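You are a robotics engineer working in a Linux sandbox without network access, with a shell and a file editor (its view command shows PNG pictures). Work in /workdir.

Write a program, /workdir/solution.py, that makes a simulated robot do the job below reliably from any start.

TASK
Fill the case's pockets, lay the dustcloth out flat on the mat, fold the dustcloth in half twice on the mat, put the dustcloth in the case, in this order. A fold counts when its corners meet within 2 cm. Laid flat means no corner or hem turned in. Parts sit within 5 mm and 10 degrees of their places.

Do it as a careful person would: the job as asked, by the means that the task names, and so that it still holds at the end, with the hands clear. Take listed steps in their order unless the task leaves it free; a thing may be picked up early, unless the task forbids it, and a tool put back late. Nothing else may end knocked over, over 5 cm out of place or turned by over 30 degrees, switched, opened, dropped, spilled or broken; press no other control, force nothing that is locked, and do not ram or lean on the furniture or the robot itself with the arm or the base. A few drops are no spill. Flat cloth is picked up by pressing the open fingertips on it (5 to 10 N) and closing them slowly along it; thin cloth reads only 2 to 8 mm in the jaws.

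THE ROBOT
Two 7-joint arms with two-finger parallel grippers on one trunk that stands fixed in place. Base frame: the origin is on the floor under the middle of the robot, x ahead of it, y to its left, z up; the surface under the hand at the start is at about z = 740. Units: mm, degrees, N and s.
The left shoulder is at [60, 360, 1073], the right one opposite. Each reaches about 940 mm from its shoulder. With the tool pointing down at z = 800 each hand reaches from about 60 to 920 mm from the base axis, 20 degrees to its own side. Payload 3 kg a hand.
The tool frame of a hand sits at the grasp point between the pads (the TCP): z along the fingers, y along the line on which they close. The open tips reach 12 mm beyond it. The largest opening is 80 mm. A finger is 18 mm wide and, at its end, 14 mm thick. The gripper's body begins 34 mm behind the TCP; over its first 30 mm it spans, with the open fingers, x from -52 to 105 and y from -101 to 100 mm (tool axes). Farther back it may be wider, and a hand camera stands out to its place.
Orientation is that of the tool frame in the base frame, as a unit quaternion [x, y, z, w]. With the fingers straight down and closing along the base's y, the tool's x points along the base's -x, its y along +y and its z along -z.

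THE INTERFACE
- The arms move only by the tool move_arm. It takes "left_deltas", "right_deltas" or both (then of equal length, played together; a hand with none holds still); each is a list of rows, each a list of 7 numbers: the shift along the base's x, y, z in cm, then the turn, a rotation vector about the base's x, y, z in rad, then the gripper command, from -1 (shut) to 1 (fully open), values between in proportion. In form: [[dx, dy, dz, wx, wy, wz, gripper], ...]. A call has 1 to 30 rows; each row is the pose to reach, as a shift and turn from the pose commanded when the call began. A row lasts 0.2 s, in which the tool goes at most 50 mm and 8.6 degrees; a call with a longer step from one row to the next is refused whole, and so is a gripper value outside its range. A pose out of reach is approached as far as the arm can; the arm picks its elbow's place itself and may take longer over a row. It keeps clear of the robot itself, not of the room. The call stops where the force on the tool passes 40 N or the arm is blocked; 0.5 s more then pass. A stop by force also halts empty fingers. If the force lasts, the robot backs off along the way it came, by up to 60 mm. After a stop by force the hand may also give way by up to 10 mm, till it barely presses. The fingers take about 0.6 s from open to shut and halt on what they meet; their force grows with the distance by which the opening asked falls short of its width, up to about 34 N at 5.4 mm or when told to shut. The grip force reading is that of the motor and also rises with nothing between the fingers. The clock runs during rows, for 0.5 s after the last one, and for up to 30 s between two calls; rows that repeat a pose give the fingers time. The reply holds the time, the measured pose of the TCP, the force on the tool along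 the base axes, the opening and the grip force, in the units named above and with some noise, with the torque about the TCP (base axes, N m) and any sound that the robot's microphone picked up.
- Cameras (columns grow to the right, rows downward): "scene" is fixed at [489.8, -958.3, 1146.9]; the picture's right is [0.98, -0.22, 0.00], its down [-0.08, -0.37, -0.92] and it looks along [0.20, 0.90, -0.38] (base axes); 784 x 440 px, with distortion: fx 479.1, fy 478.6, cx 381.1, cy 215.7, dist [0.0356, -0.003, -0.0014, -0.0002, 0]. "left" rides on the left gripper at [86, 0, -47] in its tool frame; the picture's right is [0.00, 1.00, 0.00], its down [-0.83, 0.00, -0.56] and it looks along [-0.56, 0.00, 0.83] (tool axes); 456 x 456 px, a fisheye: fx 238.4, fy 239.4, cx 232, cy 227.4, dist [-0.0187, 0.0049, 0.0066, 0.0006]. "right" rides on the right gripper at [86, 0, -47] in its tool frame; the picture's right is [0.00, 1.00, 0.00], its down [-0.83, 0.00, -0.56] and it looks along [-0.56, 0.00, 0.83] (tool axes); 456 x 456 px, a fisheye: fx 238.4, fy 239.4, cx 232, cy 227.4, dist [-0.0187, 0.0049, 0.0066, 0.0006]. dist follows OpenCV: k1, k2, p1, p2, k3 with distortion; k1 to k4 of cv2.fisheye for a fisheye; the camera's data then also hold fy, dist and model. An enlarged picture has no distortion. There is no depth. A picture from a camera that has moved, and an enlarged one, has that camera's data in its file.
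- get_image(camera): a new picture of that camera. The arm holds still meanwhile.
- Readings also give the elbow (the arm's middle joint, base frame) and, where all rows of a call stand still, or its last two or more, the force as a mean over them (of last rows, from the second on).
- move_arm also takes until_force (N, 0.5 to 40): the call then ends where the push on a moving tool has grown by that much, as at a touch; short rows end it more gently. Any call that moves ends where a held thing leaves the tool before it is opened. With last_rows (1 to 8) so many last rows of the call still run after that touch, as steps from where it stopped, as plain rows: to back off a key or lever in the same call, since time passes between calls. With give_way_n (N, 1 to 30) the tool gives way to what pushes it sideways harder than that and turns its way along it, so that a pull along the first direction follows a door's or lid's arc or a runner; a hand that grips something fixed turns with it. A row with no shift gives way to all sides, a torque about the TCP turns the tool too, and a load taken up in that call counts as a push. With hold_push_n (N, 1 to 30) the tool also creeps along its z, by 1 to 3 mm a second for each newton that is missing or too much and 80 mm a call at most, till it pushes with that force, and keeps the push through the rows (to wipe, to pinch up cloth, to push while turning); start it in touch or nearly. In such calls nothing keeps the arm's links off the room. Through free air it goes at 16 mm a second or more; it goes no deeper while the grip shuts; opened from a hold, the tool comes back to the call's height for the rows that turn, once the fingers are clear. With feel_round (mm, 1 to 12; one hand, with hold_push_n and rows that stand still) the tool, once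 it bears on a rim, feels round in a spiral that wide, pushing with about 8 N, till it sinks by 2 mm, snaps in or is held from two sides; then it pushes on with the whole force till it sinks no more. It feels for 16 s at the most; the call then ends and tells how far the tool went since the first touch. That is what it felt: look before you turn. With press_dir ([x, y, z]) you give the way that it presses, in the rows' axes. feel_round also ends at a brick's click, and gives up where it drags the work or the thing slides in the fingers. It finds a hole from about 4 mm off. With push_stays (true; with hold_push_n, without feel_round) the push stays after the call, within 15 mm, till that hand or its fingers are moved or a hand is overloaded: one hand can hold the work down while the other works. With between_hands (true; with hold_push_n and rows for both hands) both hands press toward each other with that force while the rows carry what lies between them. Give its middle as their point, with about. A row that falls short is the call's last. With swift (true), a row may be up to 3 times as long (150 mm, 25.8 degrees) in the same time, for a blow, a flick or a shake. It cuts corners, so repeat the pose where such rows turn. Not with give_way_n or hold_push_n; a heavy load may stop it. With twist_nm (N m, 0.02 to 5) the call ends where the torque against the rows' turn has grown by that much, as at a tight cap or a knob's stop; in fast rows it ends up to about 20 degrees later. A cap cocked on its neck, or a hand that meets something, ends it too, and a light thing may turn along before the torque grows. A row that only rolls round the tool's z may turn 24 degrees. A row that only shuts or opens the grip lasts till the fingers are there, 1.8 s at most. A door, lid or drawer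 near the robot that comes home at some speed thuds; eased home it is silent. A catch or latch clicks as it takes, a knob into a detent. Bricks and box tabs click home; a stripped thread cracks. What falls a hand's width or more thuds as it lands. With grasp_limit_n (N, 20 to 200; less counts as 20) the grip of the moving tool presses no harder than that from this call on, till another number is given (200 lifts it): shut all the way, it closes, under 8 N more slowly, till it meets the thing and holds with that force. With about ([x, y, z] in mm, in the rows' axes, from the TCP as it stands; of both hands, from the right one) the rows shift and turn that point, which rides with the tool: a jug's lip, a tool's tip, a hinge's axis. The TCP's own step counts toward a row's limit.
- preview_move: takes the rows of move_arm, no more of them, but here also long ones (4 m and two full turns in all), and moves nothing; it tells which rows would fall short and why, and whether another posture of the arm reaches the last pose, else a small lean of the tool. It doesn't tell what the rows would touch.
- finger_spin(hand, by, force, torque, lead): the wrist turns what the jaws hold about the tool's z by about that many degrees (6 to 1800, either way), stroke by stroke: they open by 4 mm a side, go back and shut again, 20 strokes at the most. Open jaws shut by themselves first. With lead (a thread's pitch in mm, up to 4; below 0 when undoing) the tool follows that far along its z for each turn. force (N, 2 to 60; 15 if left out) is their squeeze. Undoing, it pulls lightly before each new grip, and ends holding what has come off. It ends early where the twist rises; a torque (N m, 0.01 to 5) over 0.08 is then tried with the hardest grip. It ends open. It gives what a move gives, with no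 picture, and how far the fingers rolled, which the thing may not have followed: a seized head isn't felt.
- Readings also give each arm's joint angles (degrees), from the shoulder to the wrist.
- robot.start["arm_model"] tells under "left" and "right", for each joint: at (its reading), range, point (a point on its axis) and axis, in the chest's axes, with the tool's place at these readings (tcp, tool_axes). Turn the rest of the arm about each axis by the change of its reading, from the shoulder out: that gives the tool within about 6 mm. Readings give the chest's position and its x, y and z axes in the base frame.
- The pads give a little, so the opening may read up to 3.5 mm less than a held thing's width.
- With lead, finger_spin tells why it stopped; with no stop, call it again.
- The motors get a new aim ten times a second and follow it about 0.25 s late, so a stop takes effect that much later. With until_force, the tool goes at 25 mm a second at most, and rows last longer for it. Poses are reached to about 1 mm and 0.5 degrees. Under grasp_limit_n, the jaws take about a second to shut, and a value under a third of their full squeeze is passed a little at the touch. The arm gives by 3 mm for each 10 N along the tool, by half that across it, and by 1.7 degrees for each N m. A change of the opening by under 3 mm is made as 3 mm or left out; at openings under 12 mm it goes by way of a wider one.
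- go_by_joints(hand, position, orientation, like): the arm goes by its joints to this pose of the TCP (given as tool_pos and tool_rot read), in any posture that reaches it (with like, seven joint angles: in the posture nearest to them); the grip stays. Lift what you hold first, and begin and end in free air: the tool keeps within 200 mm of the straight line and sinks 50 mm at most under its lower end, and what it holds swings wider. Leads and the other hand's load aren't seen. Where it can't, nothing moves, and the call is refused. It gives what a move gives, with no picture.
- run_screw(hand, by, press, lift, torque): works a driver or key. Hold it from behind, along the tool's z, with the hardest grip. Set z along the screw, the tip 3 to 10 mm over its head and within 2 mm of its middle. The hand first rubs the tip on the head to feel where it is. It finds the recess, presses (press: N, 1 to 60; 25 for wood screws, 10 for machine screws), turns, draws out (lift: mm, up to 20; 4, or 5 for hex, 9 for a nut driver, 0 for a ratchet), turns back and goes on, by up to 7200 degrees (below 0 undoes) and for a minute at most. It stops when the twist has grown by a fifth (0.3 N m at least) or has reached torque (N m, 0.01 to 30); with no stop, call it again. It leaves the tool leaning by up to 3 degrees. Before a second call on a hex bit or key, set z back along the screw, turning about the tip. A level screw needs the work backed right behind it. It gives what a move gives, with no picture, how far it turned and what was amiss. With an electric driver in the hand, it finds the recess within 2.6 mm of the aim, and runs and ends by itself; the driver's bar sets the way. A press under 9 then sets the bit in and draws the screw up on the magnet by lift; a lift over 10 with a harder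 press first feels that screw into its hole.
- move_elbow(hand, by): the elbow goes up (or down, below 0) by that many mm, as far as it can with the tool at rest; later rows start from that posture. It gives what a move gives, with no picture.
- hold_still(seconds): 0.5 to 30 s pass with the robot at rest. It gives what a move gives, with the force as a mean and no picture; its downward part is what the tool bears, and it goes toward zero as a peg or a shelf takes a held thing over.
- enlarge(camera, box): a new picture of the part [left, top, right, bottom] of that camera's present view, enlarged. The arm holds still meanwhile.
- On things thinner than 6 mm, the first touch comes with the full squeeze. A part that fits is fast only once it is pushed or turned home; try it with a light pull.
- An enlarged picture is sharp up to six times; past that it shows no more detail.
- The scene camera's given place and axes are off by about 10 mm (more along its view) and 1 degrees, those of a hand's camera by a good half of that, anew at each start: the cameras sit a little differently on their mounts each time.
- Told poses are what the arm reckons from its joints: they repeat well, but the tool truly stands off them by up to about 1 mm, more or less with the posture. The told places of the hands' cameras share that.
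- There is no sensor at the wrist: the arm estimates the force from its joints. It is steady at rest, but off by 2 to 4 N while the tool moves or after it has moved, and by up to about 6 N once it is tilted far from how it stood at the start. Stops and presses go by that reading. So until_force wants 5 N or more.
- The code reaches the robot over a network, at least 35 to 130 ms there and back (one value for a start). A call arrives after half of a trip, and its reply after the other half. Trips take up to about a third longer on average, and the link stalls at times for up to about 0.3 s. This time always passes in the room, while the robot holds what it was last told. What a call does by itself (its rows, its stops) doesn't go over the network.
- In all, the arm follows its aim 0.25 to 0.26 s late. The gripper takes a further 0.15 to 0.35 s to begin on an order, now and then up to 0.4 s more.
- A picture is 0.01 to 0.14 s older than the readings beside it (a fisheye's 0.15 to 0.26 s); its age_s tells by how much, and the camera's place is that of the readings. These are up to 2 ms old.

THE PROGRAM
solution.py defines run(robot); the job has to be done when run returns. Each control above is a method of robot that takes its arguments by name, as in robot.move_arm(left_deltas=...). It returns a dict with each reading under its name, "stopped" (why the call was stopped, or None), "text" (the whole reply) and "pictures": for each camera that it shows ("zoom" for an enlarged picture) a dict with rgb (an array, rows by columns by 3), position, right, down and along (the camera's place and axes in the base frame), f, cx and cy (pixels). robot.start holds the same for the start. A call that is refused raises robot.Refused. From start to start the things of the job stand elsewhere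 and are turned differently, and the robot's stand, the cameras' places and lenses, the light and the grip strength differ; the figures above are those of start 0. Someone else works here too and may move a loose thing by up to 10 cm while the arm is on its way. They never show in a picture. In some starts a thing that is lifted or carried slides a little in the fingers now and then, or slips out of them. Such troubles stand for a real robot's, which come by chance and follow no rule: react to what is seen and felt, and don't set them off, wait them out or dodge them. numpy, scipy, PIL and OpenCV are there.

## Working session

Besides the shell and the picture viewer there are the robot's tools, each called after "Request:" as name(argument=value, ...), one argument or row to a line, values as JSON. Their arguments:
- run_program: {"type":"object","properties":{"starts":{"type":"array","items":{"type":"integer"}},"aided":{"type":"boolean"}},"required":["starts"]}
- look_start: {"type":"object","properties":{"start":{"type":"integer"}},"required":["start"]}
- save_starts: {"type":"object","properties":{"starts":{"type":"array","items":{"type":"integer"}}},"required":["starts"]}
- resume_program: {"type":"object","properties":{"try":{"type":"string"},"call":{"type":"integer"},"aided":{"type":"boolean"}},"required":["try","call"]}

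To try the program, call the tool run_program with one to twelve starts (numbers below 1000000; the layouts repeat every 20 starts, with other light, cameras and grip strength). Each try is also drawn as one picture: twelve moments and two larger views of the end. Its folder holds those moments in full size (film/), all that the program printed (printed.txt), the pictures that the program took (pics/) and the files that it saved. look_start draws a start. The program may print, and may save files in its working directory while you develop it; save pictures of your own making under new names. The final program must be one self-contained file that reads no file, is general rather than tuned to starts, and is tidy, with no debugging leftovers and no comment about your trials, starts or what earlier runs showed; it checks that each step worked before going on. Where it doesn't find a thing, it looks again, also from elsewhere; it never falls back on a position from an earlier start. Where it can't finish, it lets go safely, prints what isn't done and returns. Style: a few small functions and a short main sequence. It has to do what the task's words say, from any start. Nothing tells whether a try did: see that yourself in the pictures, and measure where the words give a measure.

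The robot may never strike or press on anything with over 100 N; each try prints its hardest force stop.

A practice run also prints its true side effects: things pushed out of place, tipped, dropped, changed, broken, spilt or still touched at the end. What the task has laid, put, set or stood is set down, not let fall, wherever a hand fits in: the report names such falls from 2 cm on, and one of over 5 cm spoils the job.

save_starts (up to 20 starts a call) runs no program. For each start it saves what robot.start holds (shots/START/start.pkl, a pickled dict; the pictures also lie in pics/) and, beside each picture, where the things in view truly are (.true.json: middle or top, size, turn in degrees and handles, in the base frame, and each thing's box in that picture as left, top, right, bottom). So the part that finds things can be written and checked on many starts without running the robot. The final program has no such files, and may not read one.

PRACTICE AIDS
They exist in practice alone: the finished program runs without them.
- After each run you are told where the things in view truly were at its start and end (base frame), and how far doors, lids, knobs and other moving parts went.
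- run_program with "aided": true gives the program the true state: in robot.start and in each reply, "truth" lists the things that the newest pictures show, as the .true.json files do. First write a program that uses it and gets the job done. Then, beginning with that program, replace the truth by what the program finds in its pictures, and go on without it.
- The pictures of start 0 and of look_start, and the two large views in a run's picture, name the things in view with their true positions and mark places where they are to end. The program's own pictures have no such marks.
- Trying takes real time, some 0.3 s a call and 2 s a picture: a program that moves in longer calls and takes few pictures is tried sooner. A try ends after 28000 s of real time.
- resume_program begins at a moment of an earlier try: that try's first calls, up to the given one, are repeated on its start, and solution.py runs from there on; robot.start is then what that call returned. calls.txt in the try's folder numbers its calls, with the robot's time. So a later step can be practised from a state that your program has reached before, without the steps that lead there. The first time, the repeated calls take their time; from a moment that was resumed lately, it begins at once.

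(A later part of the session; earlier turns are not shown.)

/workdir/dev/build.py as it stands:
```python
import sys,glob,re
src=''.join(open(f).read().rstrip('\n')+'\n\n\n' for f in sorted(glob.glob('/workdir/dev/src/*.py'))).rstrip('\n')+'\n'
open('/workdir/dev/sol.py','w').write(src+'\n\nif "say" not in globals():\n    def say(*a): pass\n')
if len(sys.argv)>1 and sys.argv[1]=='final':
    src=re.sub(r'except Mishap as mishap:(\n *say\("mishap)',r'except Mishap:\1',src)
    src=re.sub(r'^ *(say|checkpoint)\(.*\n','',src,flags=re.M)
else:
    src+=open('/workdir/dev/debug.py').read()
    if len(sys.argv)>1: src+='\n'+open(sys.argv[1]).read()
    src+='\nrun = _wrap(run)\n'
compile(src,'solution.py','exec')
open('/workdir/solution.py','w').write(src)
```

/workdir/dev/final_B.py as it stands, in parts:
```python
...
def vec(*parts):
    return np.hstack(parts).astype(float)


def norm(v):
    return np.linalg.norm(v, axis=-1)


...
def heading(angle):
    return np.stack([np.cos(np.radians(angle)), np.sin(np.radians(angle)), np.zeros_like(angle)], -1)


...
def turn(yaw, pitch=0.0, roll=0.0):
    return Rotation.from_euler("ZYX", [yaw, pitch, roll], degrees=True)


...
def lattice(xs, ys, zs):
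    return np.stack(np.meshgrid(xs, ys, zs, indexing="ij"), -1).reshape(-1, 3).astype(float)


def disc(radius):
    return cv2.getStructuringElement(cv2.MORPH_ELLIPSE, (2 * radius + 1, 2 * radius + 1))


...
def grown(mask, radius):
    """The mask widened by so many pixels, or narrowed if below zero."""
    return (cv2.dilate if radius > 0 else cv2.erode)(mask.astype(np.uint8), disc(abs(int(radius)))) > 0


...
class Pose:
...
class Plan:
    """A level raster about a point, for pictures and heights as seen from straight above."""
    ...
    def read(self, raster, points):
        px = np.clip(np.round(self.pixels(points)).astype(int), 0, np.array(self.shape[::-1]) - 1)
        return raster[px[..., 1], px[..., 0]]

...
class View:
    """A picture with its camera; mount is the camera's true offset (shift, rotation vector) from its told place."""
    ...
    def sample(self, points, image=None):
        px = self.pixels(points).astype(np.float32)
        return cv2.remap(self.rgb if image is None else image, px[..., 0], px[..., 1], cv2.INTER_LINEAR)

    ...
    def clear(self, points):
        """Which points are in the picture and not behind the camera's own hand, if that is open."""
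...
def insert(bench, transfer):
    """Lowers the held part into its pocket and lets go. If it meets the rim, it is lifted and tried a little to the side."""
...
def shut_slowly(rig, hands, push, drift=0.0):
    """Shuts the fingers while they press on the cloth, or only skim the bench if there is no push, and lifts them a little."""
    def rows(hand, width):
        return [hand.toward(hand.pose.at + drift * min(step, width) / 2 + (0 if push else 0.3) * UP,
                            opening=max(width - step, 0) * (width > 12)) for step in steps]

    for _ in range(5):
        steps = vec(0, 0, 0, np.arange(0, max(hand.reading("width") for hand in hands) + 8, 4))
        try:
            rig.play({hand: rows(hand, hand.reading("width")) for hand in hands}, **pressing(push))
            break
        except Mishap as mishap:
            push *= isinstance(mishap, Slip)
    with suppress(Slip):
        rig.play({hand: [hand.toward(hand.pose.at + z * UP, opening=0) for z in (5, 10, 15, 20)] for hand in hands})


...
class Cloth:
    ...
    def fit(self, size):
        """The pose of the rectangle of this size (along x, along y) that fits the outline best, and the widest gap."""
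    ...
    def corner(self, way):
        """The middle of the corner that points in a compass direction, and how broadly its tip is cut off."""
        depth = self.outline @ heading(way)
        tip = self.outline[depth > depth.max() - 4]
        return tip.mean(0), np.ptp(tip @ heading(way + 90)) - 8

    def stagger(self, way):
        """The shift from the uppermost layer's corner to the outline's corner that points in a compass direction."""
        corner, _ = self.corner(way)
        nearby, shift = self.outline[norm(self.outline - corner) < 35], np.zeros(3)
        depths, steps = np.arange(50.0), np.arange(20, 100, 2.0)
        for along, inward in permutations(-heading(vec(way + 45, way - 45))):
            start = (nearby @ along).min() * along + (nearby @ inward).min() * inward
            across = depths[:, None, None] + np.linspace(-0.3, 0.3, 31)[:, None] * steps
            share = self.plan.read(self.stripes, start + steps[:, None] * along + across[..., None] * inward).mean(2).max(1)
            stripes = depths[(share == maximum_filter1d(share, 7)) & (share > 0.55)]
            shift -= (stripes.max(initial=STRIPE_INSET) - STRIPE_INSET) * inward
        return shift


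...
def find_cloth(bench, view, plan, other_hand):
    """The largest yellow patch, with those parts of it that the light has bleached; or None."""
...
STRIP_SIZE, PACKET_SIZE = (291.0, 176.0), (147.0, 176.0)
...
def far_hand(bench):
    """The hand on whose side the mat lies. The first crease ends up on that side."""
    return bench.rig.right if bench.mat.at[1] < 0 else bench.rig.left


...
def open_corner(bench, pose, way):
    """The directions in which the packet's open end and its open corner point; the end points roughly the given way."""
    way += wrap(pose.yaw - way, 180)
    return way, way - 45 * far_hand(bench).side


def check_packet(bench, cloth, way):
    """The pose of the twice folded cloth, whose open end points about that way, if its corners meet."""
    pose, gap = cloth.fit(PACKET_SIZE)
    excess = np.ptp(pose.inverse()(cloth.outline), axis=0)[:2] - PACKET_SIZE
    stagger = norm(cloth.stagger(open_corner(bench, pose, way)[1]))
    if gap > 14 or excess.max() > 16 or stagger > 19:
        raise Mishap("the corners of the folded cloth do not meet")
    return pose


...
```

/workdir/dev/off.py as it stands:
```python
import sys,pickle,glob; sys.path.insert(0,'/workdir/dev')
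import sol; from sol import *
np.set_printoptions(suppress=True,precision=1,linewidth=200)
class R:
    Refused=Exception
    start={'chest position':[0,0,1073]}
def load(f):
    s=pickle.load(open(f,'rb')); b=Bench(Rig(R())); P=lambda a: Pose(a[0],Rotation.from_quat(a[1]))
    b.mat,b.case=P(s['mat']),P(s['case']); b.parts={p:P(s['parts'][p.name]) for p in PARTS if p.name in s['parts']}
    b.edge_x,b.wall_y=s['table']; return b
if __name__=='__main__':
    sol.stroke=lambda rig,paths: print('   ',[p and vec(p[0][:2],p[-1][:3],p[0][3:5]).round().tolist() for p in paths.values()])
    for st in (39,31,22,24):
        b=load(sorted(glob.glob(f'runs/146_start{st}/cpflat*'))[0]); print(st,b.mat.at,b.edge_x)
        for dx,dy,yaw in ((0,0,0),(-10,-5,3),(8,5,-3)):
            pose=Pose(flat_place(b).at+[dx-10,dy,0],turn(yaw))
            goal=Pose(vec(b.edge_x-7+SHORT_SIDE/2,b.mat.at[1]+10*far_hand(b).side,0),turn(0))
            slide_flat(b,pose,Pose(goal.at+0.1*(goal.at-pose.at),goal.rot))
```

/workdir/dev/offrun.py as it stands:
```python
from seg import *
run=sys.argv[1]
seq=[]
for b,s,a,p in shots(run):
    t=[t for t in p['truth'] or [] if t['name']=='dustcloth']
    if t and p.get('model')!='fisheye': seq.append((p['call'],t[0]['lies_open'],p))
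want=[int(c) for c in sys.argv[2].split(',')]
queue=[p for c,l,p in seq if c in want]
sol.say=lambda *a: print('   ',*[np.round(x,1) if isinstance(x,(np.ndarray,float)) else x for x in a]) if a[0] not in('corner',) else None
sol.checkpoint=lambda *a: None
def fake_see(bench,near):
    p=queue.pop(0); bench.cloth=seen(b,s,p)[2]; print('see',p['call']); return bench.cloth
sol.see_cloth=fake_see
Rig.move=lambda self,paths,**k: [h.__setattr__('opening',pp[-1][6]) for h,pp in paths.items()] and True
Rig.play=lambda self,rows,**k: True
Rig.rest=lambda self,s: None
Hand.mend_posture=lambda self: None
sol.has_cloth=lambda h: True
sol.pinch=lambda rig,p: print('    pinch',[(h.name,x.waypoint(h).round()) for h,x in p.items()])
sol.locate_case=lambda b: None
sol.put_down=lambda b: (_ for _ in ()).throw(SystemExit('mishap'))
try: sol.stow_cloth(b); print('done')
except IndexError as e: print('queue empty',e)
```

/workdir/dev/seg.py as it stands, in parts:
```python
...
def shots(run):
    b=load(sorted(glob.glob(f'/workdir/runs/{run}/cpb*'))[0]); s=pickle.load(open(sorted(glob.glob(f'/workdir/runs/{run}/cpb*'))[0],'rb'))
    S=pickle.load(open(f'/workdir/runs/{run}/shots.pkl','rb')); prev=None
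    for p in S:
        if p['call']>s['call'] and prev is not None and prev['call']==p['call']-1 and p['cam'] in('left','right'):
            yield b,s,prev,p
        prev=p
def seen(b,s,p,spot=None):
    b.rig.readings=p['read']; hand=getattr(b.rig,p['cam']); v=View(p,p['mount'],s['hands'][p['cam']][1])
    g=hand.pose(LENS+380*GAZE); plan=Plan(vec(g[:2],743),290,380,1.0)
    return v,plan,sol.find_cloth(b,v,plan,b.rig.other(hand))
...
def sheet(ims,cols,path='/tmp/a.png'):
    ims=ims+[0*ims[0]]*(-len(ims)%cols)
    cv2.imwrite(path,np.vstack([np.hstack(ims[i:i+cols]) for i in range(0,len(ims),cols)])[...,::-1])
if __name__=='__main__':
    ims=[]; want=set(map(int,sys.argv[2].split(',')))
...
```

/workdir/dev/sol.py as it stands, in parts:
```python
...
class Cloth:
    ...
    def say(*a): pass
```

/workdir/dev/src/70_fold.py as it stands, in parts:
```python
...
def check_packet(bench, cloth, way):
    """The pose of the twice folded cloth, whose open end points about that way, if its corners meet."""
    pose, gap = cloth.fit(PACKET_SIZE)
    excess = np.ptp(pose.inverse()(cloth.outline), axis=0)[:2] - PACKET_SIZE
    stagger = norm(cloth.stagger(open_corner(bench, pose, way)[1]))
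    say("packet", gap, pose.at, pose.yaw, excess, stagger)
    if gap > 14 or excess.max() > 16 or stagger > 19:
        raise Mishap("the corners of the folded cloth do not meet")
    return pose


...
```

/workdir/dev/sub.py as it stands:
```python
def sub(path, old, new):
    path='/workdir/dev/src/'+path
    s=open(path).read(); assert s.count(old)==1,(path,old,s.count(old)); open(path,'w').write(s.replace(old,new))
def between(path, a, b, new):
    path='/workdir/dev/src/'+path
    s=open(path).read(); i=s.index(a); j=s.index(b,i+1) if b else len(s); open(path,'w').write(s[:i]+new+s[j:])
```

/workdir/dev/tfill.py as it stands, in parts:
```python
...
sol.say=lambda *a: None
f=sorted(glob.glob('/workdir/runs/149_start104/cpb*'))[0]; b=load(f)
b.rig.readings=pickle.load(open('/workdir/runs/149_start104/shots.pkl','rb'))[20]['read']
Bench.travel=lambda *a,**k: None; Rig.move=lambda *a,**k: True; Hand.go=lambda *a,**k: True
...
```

Request:
run_program(
  starts=[221,222,223,224,225,226,230,232,235,238],
)

```text
start 221: the program ran to its end; ended at 642 s after 321 calls; force stops 0; side effects: none; picture: runs/151_start221/film.png
truly, at the start (base frame, mm): grease pot middle [800.0, -145.0, 763.0], turned 154.0 degrees; thread lock bottle middle [725.0, -9.0, 782.0], turned 126.0 degrees; tape roll middle [704.0, 90.0, 754.0], turned -142.0 degrees; wax stick middle [707.0, -184.0, 773.0], turned 174.0 degrees; bit box middle [843.0, -47.0, 756.0], turned 106.0 degrees; short screwdriver middle [674.0, -93.0, 756.0], turned -121.0 degrees; dustcloth middle [698.0, 334.0, 760.0], its own corners [[600.0, 328.0, 741.0], [695.0, 259.0, 741.0], [737.0, 260.0, 741.0], [759.0, 448.0, 741.0]], 27% lying open; mat top [745.0, -50.0, 742.0],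 turned -90.0 degrees; case top [676.0, -410.0, 744.0], turned -90.0 degrees; blue kit case middle [750.0, -410.0, 763.0], turned -90.0 degrees
truly, at the end (base frame, mm): grease pot middle [888.0, -326.0, 793.0], turned 129.0 degrees; thread lock bottle middle [895.0, -398.0, 812.0], turned 96.0 degrees; tape roll middle [813.0, -334.0, 784.0], turned 173.0 degrees; wax stick middle [814.0, -405.0, 803.0], turned 150.0 degrees; bit box middle [815.0, -483.0, 786.0], turned 90.0 degrees; short screwdriver middle [891.0, -481.0, 794.0], turned 140.0 degrees; dustcloth middle [678.0, -432.0, 747.0], its own corners [[595.0, -360.0, 745.0], [595.0, -364.0, 745.0], [594.0, -362.0, 754.0], [594.0, -360.0, 753.0]], 26% lying open; mat top [745.0, -50.0, 742.0], turned -90.0 degrees; case top [676.0, -410.0, 744.0], turned -90.0 degrees; blue kit case middle [750.0, -410.0, 763.0], turned -90.0 degrees

start 222: the program ran to its end; ended at 759 s after 364 calls; force stops 0; side effects: none; picture: runs/151_start222/film.png
truly, at the start (base frame, mm): grease pot middle [569.0, -9.0, 763.0], turned -73.0 degrees; thread lock bottle middle [814.0, -138.0, 782.0], turned 134.0 degrees; tape roll middle [686.0, 84.0, 754.0], turned 114.0 degrees; wax stick middle [644.0, -12.0, 773.0], turned -165.0 degrees; bit box middle [802.0, 19.0, 756.0], turned 44.0 degrees; short screwdriver middle [641.0, -147.0, 756.0], turned -140.0 degrees; dustcloth middle [740.0, 330.0, 760.0], its own corners [[664.0, 384.0, 742.0], [701.0, 263.0, 742.0], [727.0, 242.0, 749.0], [851.0, 407.0, 741.0]], 25% lying open; mat top [745.0, -50.0, 742.0], turned -90.0 degrees; case top [676.0, -410.0, 744.0], turned -90.0 degrees; blue kit case middle [750.0, -410.0, 763.0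], turned -90.0 degrees
truly, at the end (base frame, mm): grease pot middle [888.0, -325.0, 793.0], turned -127.0 degrees; thread lock bottle middle [895.0, -399.0, 812.0], turned 120.0 degrees; tape roll middle [813.0, -331.0, 784.0], turned 64.0 degrees; wax stick middle [813.0, -404.0, 803.0], turned 144.0 degrees; bit box middle [813.0, -482.0, 786.0], turned -91.0 degrees; short screwdriver middle [891.0, -480.0, 794.0], turned 140.0 degrees; dustcloth middle [677.0, -433.0, 748.0], its own corners [[586.0, -370.0, 745.0], [594.0, -368.0, 745.0], [590.0, -367.0, 746.0], [590.0, -365.0, 752.0]], 25% lying open; mat top [745.0, -50.0, 742.0], turned -90.0 degrees; case top [676.0, -410.0, 744.0], turned -90.0 degrees; blue kit case middle [750.0, -410.0, 763.0], turned -90.0 degrees

start 223: the program ran to its end; ended at 661 s after 336 calls; force stops 0; side effects: none; picture: runs/151_start223/film.png
truly, at the start (base frame, mm): grease pot middle [860.0, -195.0, 763.0], turned -108.0 degrees; thread lock bottle middle [654.0, 113.0, 782.0], turned -171.0 degrees; tape roll middle [772.0, -125.0, 754.0], turned -140.0 degrees; wax stick middle [701.0, -183.0, 773.0], turned -90.0 degrees; bit box middle [622.0, 34.0, 756.0], turned 163.0 degrees; short screwdriver middle [733.0, 13.0, 756.0], turned 178.0 degrees; dustcloth middle [698.0, 353.0, 761.0], its own corners [[608.0, 357.0, 741.0], [687.0, 277.0, 742.0], [727.0, 260.0, 741.0], [761.0, 471.0, 742.0]], 24% lying open; mat top [745.0, -50.0, 742.0], turned -90.0 degrees; case top [676.0, -410.0, 744.0], turned -90.0 degrees
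truly, at the end (base frame, mm): grease pot middle [889.0, -327.0, 793.0], turned -142.0 degrees; thread lock bottle middle [895.0, -399.0, 812.0], turned 146.0 degrees; tape roll middle [814.0, -333.0, 784.0], turned -180.0 degrees; wax stick middle [814.0, -405.0, 803.0], turned -111.0 degrees; bit box middle [815.0, -483.0, 786.0], turned 89.0 degrees; short screwdriver middle [891.0, -481.0, 794.0], turned 139.0 degrees; dustcloth middle [676.0, -435.0, 747.0], its own corners [[589.0, -370.0, 745.0], [591.0, -369.0, 745.0], [591.0, -365.0, 753.0], [588.0, -369.0, 753.0]], 26% lying open; mat top [745.0, -50.0, 742.0], turned -90.0 degrees; case top [676.0, -411.0, 744.0], turned -90.0 degrees; blue kit case middle [750.0, -410.0, 763.0], turned -90.0 degrees

start 224: the program ran to its end; ended at 1076 s after 571 calls; force stops 0; side effects: none; picture: runs/151_start224/film.png
truly, at the start (base frame, mm): grease pot middle [625.0, 47.0, 763.0], turned 94.0 degrees; thread lock bottle middle [718.0, 119.0, 782.0], turned 86.0 degrees; tape roll middle [808.0, -160.0, 754.0], turned -58.0 degrees; wax stick middle [802.0, 55.0, 773.0], turned -166.0 degrees; bit box middle [664.0, -173.0, 756.0], turned 96.0 degrees; short screwdriver middle [761.0, -34.0, 756.0], turned -142.0 degrees; dustcloth middle [804.0, 258.0, 764.0], its own corners [[733.0, 298.0, 741.0], [778.0, 188.0, 740.0], [819.0, 167.0, 741.0], [877.0, 369.0, 743.0]], 24% lying open; mat top [745.0, -50.0, 742.0], turned -90.0 degrees; case top [676.0, -410.0, 744.0], turned -90.0 degrees; blue kit case middle [750.0, -410.0, 763.0], turned -90.0 degrees
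truly, at the end (base frame, mm): grease pot middle [887.0, -323.0, 793.0], turned 50.0 degrees; thread lock bottle middle [893.0, -396.0, 812.0], turned -147.0 degrees; tape roll middle [813.0, -331.0, 784.0], turned 170.0 degrees; wax stick middle [811.0, -401.0, 803.0], turned 149.0 degrees; bit box middle [812.0, -481.0, 786.0], turned 90.0 degrees; short screwdriver middle [890.0, -479.0, 794.0], turned 146.0 degrees; dustcloth middle [674.0, -430.0, 746.0], its own corners [[590.0, -362.0, 751.0], [589.0, -364.0, 745.0], [590.0, -364.0, 753.0], [590.0, -360.0, 752.0]], 25% lying open; mat top [745.0, -50.0, 742.0], turned -90.0 degrees; case top [674.0, -408.0, 744.0], turned -90.0 degrees; blue kit case middle [748.0, -408.0, 763.0], turned -90.0 degrees

start 225: the program ran to its end; ended at 800 s after 375 calls; force stops 0; side effects: none; picture: runs/151_start225/film.png
truly, at the start (base frame, mm): grease pot middle [825.0, -181.0, 763.0], turned 37.0 degrees; thread lock bottle middle [814.0, -59.0, 782.0], turned 137.0 degrees; tape roll middle [739.0, -116.0, 754.0], turned -124.0 degrees; wax stick middle [650.0, 56.0, 773.0], turned -39.0 degrees; bit box middle [764.0, 38.0, 756.0], turned 165.0 degrees; short screwdriver middle [652.0, -92.0, 756.0], turned -166.0 degrees; dustcloth middle [678.0, 293.0, 761.0], its own corners [[592.0, 311.0, 741.0], [665.0, 205.0, 741.0], [695.0, 200.0, 741.0], [727.0, 407.0, 763.0]], 22% lying open; mat top [745.0, -50.0, 742.0], turned -90.0 degrees; case top [676.0, -410.0, 744.0], turned -90.0 degrees
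truly, at the end (base frame, mm): grease pot middle [888.0, -326.0, 793.0], turned 20.0 degrees; thread lock bottle middle [896.0, -398.0, 812.0], turned 117.0 degrees; tape roll middle [815.0, -333.0, 784.0], turned 1.0 degrees; wax stick middle [814.0, -405.0, 803.0], turned -69.0 degrees; bit box middle [815.0, -483.0, 786.0], turned 91.0 degrees; short screwdriver middle [892.0, -482.0, 794.0], turned 132.0 degrees; dustcloth middle [675.0, -434.0, 747.0], its own corners [[590.0, -367.0, 746.0], [588.0, -366.0, 747.0], [587.0, -364.0, 751.0], [588.0, -367.0, 752.0]], 26% lying open; mat top [745.0, -50.0, 742.0], turned -90.0 degrees; case top [676.0, -410.0, 744.0], turned -90.0 degrees; blue kit case middle [750.0, -410.0, 763.0], turned -90.0 degrees

start 226: the program ran to its end; ended at 1129 s after 507 calls; force stops 0; side effects: none; picture: runs/151_start226/film.png
truly, at the start (base frame, mm): grease pot middle [594.0, -171.0, 763.0], turned 162.0 degrees; thread lock bottle middle [871.0, -150.0, 782.0], turned -91.0 degrees; tape roll middle [693.0, 76.0, 754.0], turned 87.0 degrees; wax stick middle [816.0, -7.0, 773.0], turned 95.0 degrees; bit box middle [779.0, -149.0, 756.0], turned -94.0 degrees; short screwdriver middle [686.0, -51.0, 756.0], turned -143.0 degrees; dustcloth middle [698.0, 323.0, 762.0], its own corners [[623.0, 350.0, 741.0], [699.0, 256.0, 742.0], [743.0, 237.0, 741.0], [730.0, 416.0, 741.0]], 20% lying open; mat top [745.0, -50.0, 742.0], turned -90.0 degrees; case top [676.0, -410.0, 744.0], turned -90.0 degrees; blue kit case middle [750.0, -410.0, 763.0], turned -90.0 degrees
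truly, at the end (base frame, mm): grease pot middle [888.0, -327.0, 793.0], turned 132.0 degrees; thread lock bottle middle [895.0, -398.0, 812.0], turned -108.0 degrees; tape roll middle [815.0, -333.0, 784.0], turned 37.0 degrees; wax stick middle [814.0, -405.0, 803.0], turned 60.0 degrees; bit box middle [814.0, -483.0, 786.0], turned -90.0 degrees; short screwdriver middle [892.0, -482.0, 794.0], turned 140.0 degrees; dustcloth middle [664.0, -416.0, 747.0], its own corners [[582.0, -341.0, 753.0], [579.0, -357.0, 756.0], [581.0, -343.0, 745.0], [580.0, -345.0, 752.0]], 26% lying open; mat top [745.0, -50.0, 742.0], turned -90.0 degrees; case top [676.0, -410.0, 744.0], turned -90.0 degrees; blue kit case middle [750.0, -410.0, 763.0], turned -90.0 degrees

start 230: the program ran to its end; ended at 763 s after 375 calls; force stops 1, the hardest at 40 N; side effects: none; picture: runs/151_start230/film.png
truly, at the start (base frame, mm): grease pot middle [737.0, -123.0, 763.0], turned 114.0 degrees; thread lock bottle middle [734.0, -219.0, 782.0], turned -105.0 degrees; tape roll middle [695.0, 113.0, 754.0], turned 29.0 degrees; wax stick middle [631.0, 34.0, 773.0], turned -62.0 degrees; bit box middle [831.0, -87.0, 756.0], turned -7.0 degrees; short screwdriver middle [704.0, 10.0, 756.0], turned -156.0 degrees; dustcloth middle [766.0, 313.0, 762.0], its own corners [[683.0, 314.0, 741.0], [765.0, 230.0, 741.0], [806.0, 229.0, 741.0], [791.0, 436.0, 743.0]], 25% lying open; mat top [745.0, -50.0, 742.0], turned -90.0 degrees; case top [676.0, -410.0, 744.0], turned -90.0 degrees; blue kit case middle [750.0, -410.0, 763.0], turned -90.0 degrees
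truly, at the end (base frame, mm): grease pot middle [888.0, -326.0, 793.0], turned 78.0 degrees; thread lock bottle middle [894.0, -398.0, 812.0], turned -116.0 degrees; tape roll middle [814.0, -332.0, 784.0], turned -22.0 degrees; wax stick middle [814.0, -404.0, 803.0], turned -107.0 degrees; bit box middle [814.0, -482.0, 786.0], turned -90.0 degrees; short screwdriver middle [892.0, -479.0, 794.0], turned 140.0 degrees; dustcloth middle [663.0, -414.0, 748.0], its own corners [[579.0, -342.0, 745.0], [578.0, -343.0, 745.0], [581.0, -339.0, 748.0], [584.0, -361.0, 765.0]], 25% lying open; mat top [745.0, -50.0, 742.0], turned -90.0 degrees; case top [676.0, -410.0, 744.0], turned -90.0 degrees; blue kit case middle [750.0, -410.0, 763.0], turned -90.0 degrees

start 232: the program ran to its end; ended at 1103 s after 500 calls; force stops 2, the hardest at 40 N; side effects: none; picture: runs/151_start232/film.png
truly, at the start (base frame, mm): grease pot middle [727.0, 166.0, 763.0], turned -126.0 degrees; thread lock bottle middle [637.0, -39.0, 782.0], turned -123.0 degrees; tape roll middle [849.0, 38.0, 754.0], turned -93.0 degrees; wax stick middle [774.0, -89.0, 773.0], turned -175.0 degrees; bit box middle [755.0, -14.0, 756.0], turned -149.0 degrees; short screwdriver middle [621.0, 50.0, 756.0], turned -164.0 degrees; dustcloth middle [701.0, 410.0, 762.0], its own corners [[626.0, 455.0, 741.0], [653.0, 343.0, 741.0], [681.0, 325.0, 741.0], [818.0, 493.0, 744.0]], 23% lying open; mat top [745.0, 50.0, 742.0], turned -90.0 degrees; case top [676.0, -310.0, 744.0], turned -90.0 degrees; blue kit case middle [750.0, -310.0, 763.0], turned -90.0 degrees
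truly, at the end (base frame, mm): grease pot middle [889.0, -225.0, 793.0], turned 179.0 degrees; thread lock bottle middle [895.0, -299.0, 812.0], turned -154.0 degrees; tape roll middle [814.0, -233.0, 784.0], turned 27.0 degrees; wax stick middle [813.0, -304.0, 803.0], turned 145.0 degrees; bit box middle [813.0, -381.0, 786.0], turned 90.0 degrees; short screwdriver middle [891.0, -380.0, 794.0], turned 155.0 degrees; dustcloth middle [680.0, -329.0, 747.0], its own corners [[765.0, -257.0, 749.0], [756.0, -314.0, 763.0], [768.0, -262.0, 747.0], [765.0, -261.0, 748.0]], 26% lying open; mat top [745.0, 50.0, 742.0], turned -90.0 degrees; case top [676.0, -310.0, 744.0], turned -90.0 degrees; blue kit case middle [750.0, -310.0, 763.0], turned -90.0 degrees

start 235: the program ran to its end; ended at 760 s after 362 calls; force stops 0; side effects: none; picture: runs/151_start235/film.png
truly, at the start (base frame, mm): grease pot middle [804.0, -217.0, 763.0], turned 1.0 degrees; thread lock bottle middle [782.0, 105.0, 782.0], turned -62.0 degrees; tape roll middle [646.0, 26.0, 754.0], turned 18.0 degrees; wax stick middle [826.0, -140.0, 773.0], turned 38.0 degrees; bit box middle [752.0, -108.0, 756.0], turned 41.0 degrees; short screwdriver middle [621.0, -176.0, 756.0], turned -168.0 degrees; dustcloth middle [793.0, 322.0, 762.0], its own corners [[724.0, 376.0, 741.0], [762.0, 248.0, 741.0], [811.0, 223.0, 741.0], [847.0, 443.0, 741.0]], 22% lying open; mat top [745.0, -50.0, 742.0], turned -90.0 degrees; case top [676.0, -410.0, 744.0], turned -90.0 degrees; blue kit case middle [750.0, -410.0, 763.0], turned -90.0 degrees
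truly, at the end (base frame, mm): grease pot middle [888.0, -326.0, 793.0], turned -38.0 degrees; thread lock bottle middle [895.0, -398.0, 812.0], turned -90.0 degrees; tape roll middle [813.0, -332.0, 784.0], turned -32.0 degrees; wax stick middle [813.0, -403.0, 803.0], turned 3.0 degrees; bit box middle [814.0, -481.0, 786.0], turned 89.0 degrees; short screwdriver middle [891.0, -480.0, 794.0], turned 139.0 degrees; dustcloth middle [675.0, -428.0, 747.0], its own corners [[588.0, -362.0, 745.0], [587.0, -361.0, 746.0], [587.0, -360.0, 752.0], [594.0, -362.0, 758.0]], 26% lying open; mat top [745.0, -50.0, 742.0], turned -90.0 degrees; case top [676.0, -410.0, 744.0], turned -90.0 degrees; blue kit case middle [750.0, -410.0, 763.0], turned -90.0 degrees

start 238: the program ran to its end; ended at 706 s after 364 calls; force stops 0; side effects: none; picture: runs/151_start238/film.png
truly, at the start (base frame, mm): grease pot middle [839.0, -198.0, 763.0], turned 47.0 degrees; thread lock bottle middle [723.0, 110.0, 782.0], turned 69.0 degrees; tape roll middle [727.0, -173.0, 754.0], turned 16.0 degrees; wax stick middle [825.0, 12.0, 773.0], turned -13.0 degrees; bit box middle [816.0, -78.0, 756.0], turned 79.0 degrees; short screwdriver middle [671.0, -77.0, 756.0], turned 174.0 degrees; dustcloth middle [758.0, 316.0, 762.0], its own corners [[687.0, 371.0, 741.0], [715.0, 248.0, 741.0], [750.0, 221.0, 741.0], [841.0, 421.0, 760.0]], 21% lying open; mat top [745.0, -50.0, 742.0], turned -90.0 degrees; case top [676.0, -410.0, 744.0], turned -90.0 degrees; blue kit case middle [750.0, -410.0, 763.0], turned -90.0 degrees
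truly, at the end (base frame, mm): grease pot middle [889.0, -327.0, 793.0], turned 20.0 degrees; thread lock bottle middle [896.0, -398.0, 812.0], turned 37.0 degrees; tape roll middle [814.0, -334.0, 784.0], turned -8.0 degrees; wax stick middle [813.0, -405.0, 803.0], turned -62.0 degrees; bit box middle [814.0, -483.0, 786.0], turned 88.0 degrees; short screwdriver middle [893.0, -481.0, 794.0], turned 147.0 degrees; dustcloth middle [664.0, -429.0, 747.0], its own corners [[579.0, -367.0, 745.0], [578.0, -365.0, 745.0], [579.0, -362.0, 748.0], [593.0, -396.0, 758.0]], 26% lying open; mat top [745.0, -50.0, 742.0], turned -90.0 degrees; case top [676.0, -410.0, 744.0], turned -90.0 degrees; blue kit case middle [750.0, -410.0, 763.0], turned -90.0 degrees
```

```bash
cd /workdir; cp dev/final_B.py solution.py; cat > dev/ear.py <<'E'
from seg import *
import json
def last(run,k):
    F=sorted(glob.glob(f'/workdir/runs/{run}/pics/*zoom.png'),key=lambda f:int(f.split('/')[-1].split('_')[0]))
    f=F[-k]; j=json.load(open(f[:-3]+'json')); j['rgb']=cv2.imread(f)[...,::-1]; return j
f=sorted(glob.glob('/workdir/runs/149_start104/cpb*'))[0]
P=pickle.load(open('/workdir/runs/149_start104/shots.pkl','rb'))[20]
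def case(run):
    b=load(f); b.rig.readings=P['read']; shift=100*(int(run[-3:])%20 in (11,12))
    b.mat=Pose(vec(745,-50+shift,742),turn(0)); b.case=Pose(vec(750,-410+shift,740),turn(0))
    j=last(run,1); v=View(j,np.zeros(6))
    F=sorted(glob.glob(f'/workdir/runs/{run}/pics/*_right.png'),key=lambda f:int(f.split('/')[-1].split('_')[0]))[1]
    k=json.load(open(F[:-3]+'json')); k['rgb']=cv2.imread(F)[...,::-1]; w=View(k,np.zeros(6))
    spots=b.mat(lattice(range(-150,150,5),range(-180,180,5),[0])); v.grey=np.median(w.sample(spots[None])[0][w.clear(spots)],0).astype(np.float32)
    b.case=Pose(vec(790,-410+shift,740),turn(0))
    return b,sol.find_cloth(b,v,Plan(vec(676,-410+shift,743),290,380,1.0),b.rig.left)
RUNS=[f'151_start{s}' for s in (230,232,238)]+[f'150_start219']+[f'151_start{s}' for s in (221,222,223,224,225,226,235)]+[f'150_start{s}' for s in (200,207,208,209,211,213,214,216,217)]
if __name__=='__main__':
    ims=[]
    for run in RUNS:
        b,c=case(run); pose,gap=c.fit(PACKET_SIZE); a,d=open_corner(b,pose,90); k=c.corner(d)[0]
        pl=Plan(k-40*heading(d),60,60,0.5); A=c.view.sample(pl.points); B=np.uint8(255*c.plan.read(c.stripes,pl.points))
        im=np.hstack([A,np.dstack([B]*3)]).copy(); cv2.putText(im,run[-3:],(4,14),0,0.5,(255,0,255),1); ims.append(im)
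    sheet(ims,4)
E
cd dev; timeout 60 python3 ear.py
```

```text
(no output)
```

View /tmp/a.png

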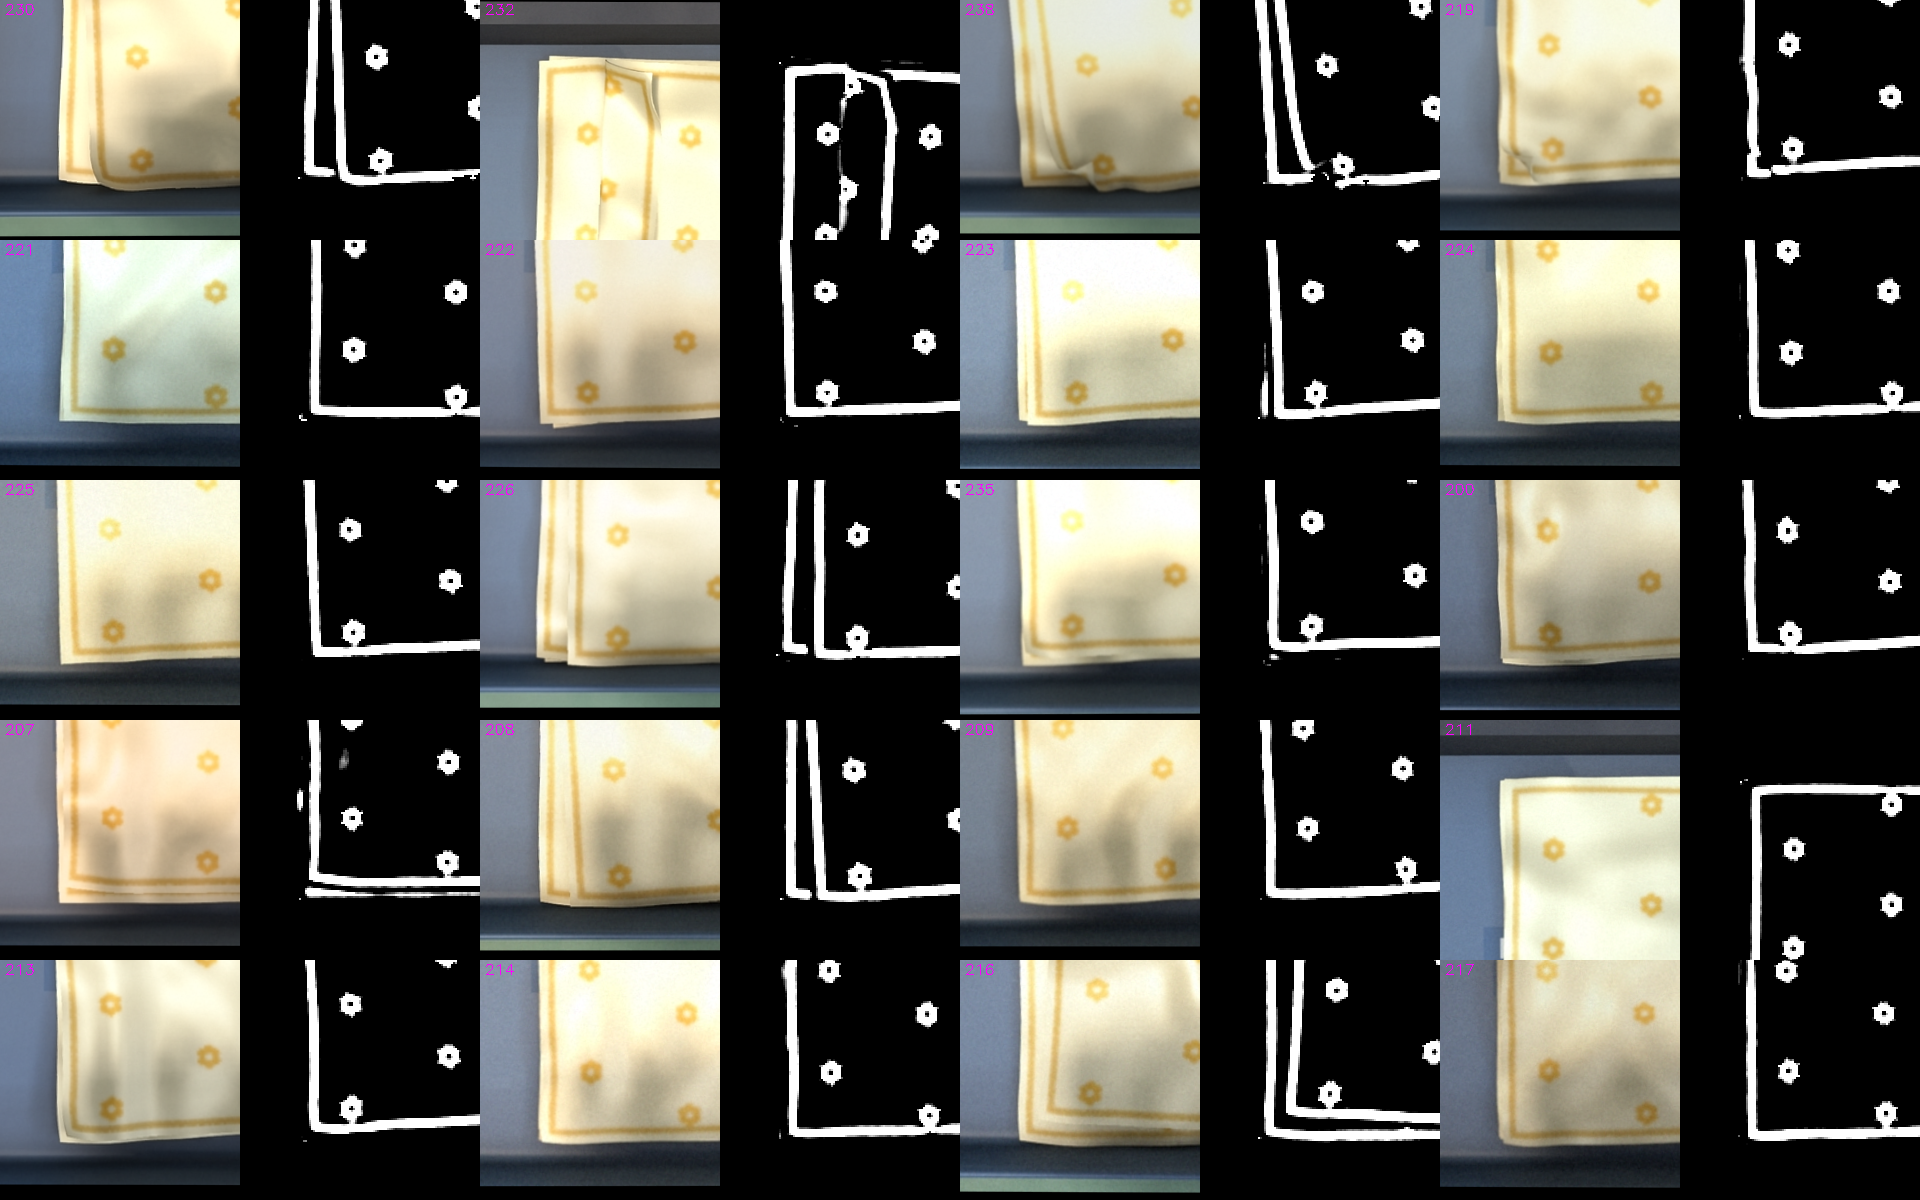

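```bash
cd /workdir; cat > /tmp/e.py <<'E'
import sys; sys.path.insert(0,'/workdir/dev')
from sub import *
sub('50_sight.py','depths, steps = np.arange(50.0), np.arange(20, 100, 2.0)','depths, steps = np.arange(70.0), np.arange(20, 100, 2.0)')
E
python3 /tmp/e.py; python3 dev/build.py final; cp dev/final_B.py solution.py; cd dev; cat > ear2.py <<'E'
from ear import *
def metric(b,c,way,tag):
    pose,gap=c.fit(PACKET_SIZE); a,d=open_corner(b,pose,way); k=c.corner(d)[0]
    rgb=cv2.GaussianBlur(c.view.sample(c.plan.points)/c.view.grey,(0,0),0.5); red=rgb[...,0]
    sh=cv2.morphologyEx(red,cv2.MORPH_BLACKHAT,disc(3))/np.maximum(red,1e-3)
    m=grown(c.mask,-4)&(norm(c.plan.points-k)<70); m2=m&(c.stripes<0.5); m3=m&~grown(c.stripes>0.5,1)
    top=lambda m,n: np.sort(sh[m])[-n]
    print(tag,'stag %.0f'%norm(c.stagger(d)),*['%3.0f'%(100*top(q,n)) for q in (m,m2,m3) for n in (3,8,20)])
for run in RUNS:
    b,c=case(run); metric(b,c,90,run[-3:])
for run,calls in (('138',(330,343,505,519)),('123',(348,362,559,573)),('125',(382,395,551,564)),('133',(485,498,711,724)),('139',(332,345)),('128',(728,741)),('136',(465,478))):
    L=[(b,s,p) for b,s,a,p in shots('149_start'+run) if p.get('model')!='fisheye']
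    for i,call in enumerate(calls):
        b,s,p=[l for l in L if l[2]['call']<=call][-1]; metric(b,seen(b,s,p)[2],90*(i%2),f'{run}/{call}')
E
timeout 60 python3 ear2.py
```

```text
230 stag 19  11  10  10   4   4   2   4   4   2
232 stag 48  36  31  22  32  27  20  31  27  20
238 stag 17  19  18  13  19  17   9  19  16   8
219 stag 4  22  18  15  21  15  12  21  15  11
221 stag 4  16  13  13   5   5   4   5   5   4
222 stag 3  13  12  12   4   4   4   4   4   4
223 stag 11  13  12  11   4   3   3   4   3   3
224 stag 4  14  12  11   3   3   3   3   3   3
225 stag 4  12  11  10   3   3   2   3   2   2
226 stag 19  16  12  11  11   9   5  11   9   5
235 stag 5  13  12  11   5   4   3   4   3   2
200 stag 4  14  13  12   4   4   3   4   4   3
207 stag 7  12  12  11   5   4   3   5   4   3
208 stag 19   9   9   8   4   4   3   4   4   3
209 stag 1  11  10  10   4   4   3   4   4   3
211 stag 4  13  11  10   2   2   2   2   2   2
213 stag 11  13  12  11   5   4   4   5   4   4
214 stag 3  11  11  10   6   5   4   5   5   4
216 stag 18  14  13  12   5   4   3   5   4   3
217 stag 3  13  12  11   5   4   4   5   4   4
138/330 stag 3  12  10   9   2   2   1   2   1   1
138/343 stag 23  11  10   9   8   8   6   8   8   6
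138/505 stag 3  12  11  11   2   2   2   2   2   1
138/519 stag 2  11  11  10   3   2   2   3   2   2
123/348 stag 15  19  14  12  10   7   6   9   6   5
123/362 stag 23  13  12  11   6   5   4   5   5   4
123/559 stag 3  11  11  10   3   3   2   3   3   2
123/573 stag 3  14  13  12   6   6   5   6   6   5
125/382 stag 16   2   2   1   1   1   1   1   1   1
125/395 stag 23  12  11   9   2   1   1   1   1   1
125/551 stag 8   5   4   4   1   1   1   1   1   1
125/564 stag 4  11  10  10   2   2   2   2   2   2
133/485 stag 10  20  15  13   4   3   2   2   2   2
133/498 stag 34  24  15  12  10   9   7  10   9   7
133/711 stag 9  11  11  10   6   5   4   5   4   3
133/724 stag 21  19  15  11  11   8   5   9   6   4
139/332 stag 16   9   9   8   2   2   2   2   2   2
139/345 stag 23  13  11  10  10   8   6   9   8   6
128/728 stag 8  18  14  11   5   3   1   3   1   1
128/741 stag 21  13  11  11   9   7   6   9   7   6
136/465 stag 6  13  12  11   6   3   2   6   3   2
136/478 stag 4  13  12  11   5   4   3   5   4   3
```

```bash
cd /workdir; cat > /tmp/e.py <<'E'
import sys; sys.path.insert(0,'/workdir/dev')
from sub import *
sub('50_sight.py','''    def stagger(self, way):
''','''    def is_curled(self, way):
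        """Whether a turned-up layer casts a thin shadow near the corner that points in a compass direction."""
        red = cv2.GaussianBlur(self.view.sample(self.plan.points) / self.view.grey, (0, 0), 0.5)[..., 0]
        shadow = cv2.morphologyEx(red, cv2.MORPH_BLACKHAT, disc(3)) > 0.12 * red
        nearby = grown(self.mask, -4) & (norm(self.plan.points - self.corner(way)[0]) < 70)
        return np.sum(shadow & nearby & (self.stripes < 0.5)) >= 8

    def stagger(self, way):
''')
sub('70_fold.py','''    stagger = norm(cloth.stagger(open_corner(bench, pose, way)[1]))
''','''    _, diagonal = open_corner(bench, pose, way)
''')
sub('70_fold.py','''    say("packet", gap, pose.at, pose.yaw, excess, stagger)
    if gap > 14 or excess.max() > 16 or stagger > 19:''','''    if gap > 14 or excess.max() > 16 or norm(cloth.stagger(diagonal)) > 18 or cloth.is_curled(diagonal):''')
sub('70_fold.py','''    for _ in range(5):
        try:
            fold_once''','''    for _ in range(7):
        try:
            fold_once''')
E
python3 /tmp/e.py; python3 dev/build.py final; cd dev; cat > ear3.py <<'E'
from ear import *
out=[]
for run in RUNS:
    b,c=case(run)
    try: check_packet(b,c,90); r='ok'
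    except Mishap: r='REDO'
    out.append(run[-3:]+':'+r)
print(*out)
import importlib.util
n=bad=0
for run in sorted(glob.glob('/workdir/runs/147_start4*')):
    for b,s,a,p in shots(run.split('/')[-1]):
        t=[t for t in p['truth'] or [] if t['name']=='dustcloth']
        if t and p.get('model')!='fisheye':
            k=np.array(t[0]['own_corners']); lo=t[0]['lies_open']
            if lo<0.3 and np.ptp(k,axis=0).max()<13:
                c=seen(b,s,p)[2]; n+=1
                try: check_packet(b,c,90*(c.middle[1]<-200))
                except Mishap: bad+=1
            elif 0.47<lo<0.56 and k[:,0].min()<530 and k[:,0].max()>790 and np.ptp(k[:,1])<15:
                print('strip',norm(seen(b,s,p)[2].stagger(-45*far_hand(b).side)).round(),end='; ')
print('neat packets',n,'refused',bad)
E
timeout 60 python3 ear3.py; timeout 40 python3 offrun.py 147_start40 296,303,325,343,349,362 2>&1 | tail -3; cd ..; python3 -B -c "import solution; print(solution.run)"; grep -nE "\b(say|checkpoint|truth|tcloth|open)\(|import time|Capped" solution.py; diff dev/final_B.py solution.py
```

```text
230:REDO 232:REDO 238:REDO 219:REDO 221:ok 222:ok 223:ok 224:ok 225:ok 226:REDO 235:ok 200:ok 207:ok 208:REDO 209:ok 211:ok 213:ok 214:ok 216:ok 217:ok
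strip 6.0; strip 8.0; strip 6.0; strip 2.0; strip 2.0; neat packets 10 refused 0
    stagger [-1.  3.  0.]
    in bay [ -4.1 -22.2]
done
<function run at 0x7f66cfd1a840>
1346a1347,1353
>     def is_curled(self, way):
>         """Whether a turned-up layer casts a thin shadow near the corner that points in a compass direction."""
>         red = cv2.GaussianBlur(self.view.sample(self.plan.points) / self.view.grey, (0, 0), 0.5)[..., 0]
>         shadow = cv2.morphologyEx(red, cv2.MORPH_BLACKHAT, disc(3)) > 0.12 * red
>         nearby = grown(self.mask, -4) & (norm(self.plan.points - self.corner(way)[0]) < 70)
>         return np.sum(shadow & nearby & (self.stripes < 0.5)) >= 8
> 
1351c1358
<         depths, steps = np.arange(50.0), np.arange(20, 100, 2.0)
---
>         depths, steps = np.arange(70.0), np.arange(20, 100, 2.0)
1737,1738c1744,1745
<     stagger = norm(cloth.stagger(open_corner(bench, pose, way)[1]))
<     if gap > 14 or excess.max() > 16 or stagger > 19:
---
>     _, diagonal = open_corner(bench, pose, way)
>     if gap > 14 or excess.max() > 16 or norm(cloth.stagger(diagonal)) > 18 or cloth.is_curled(diagonal):
1811c1818
<     for _ in range(5):
---
>     for _ in range(7):
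```

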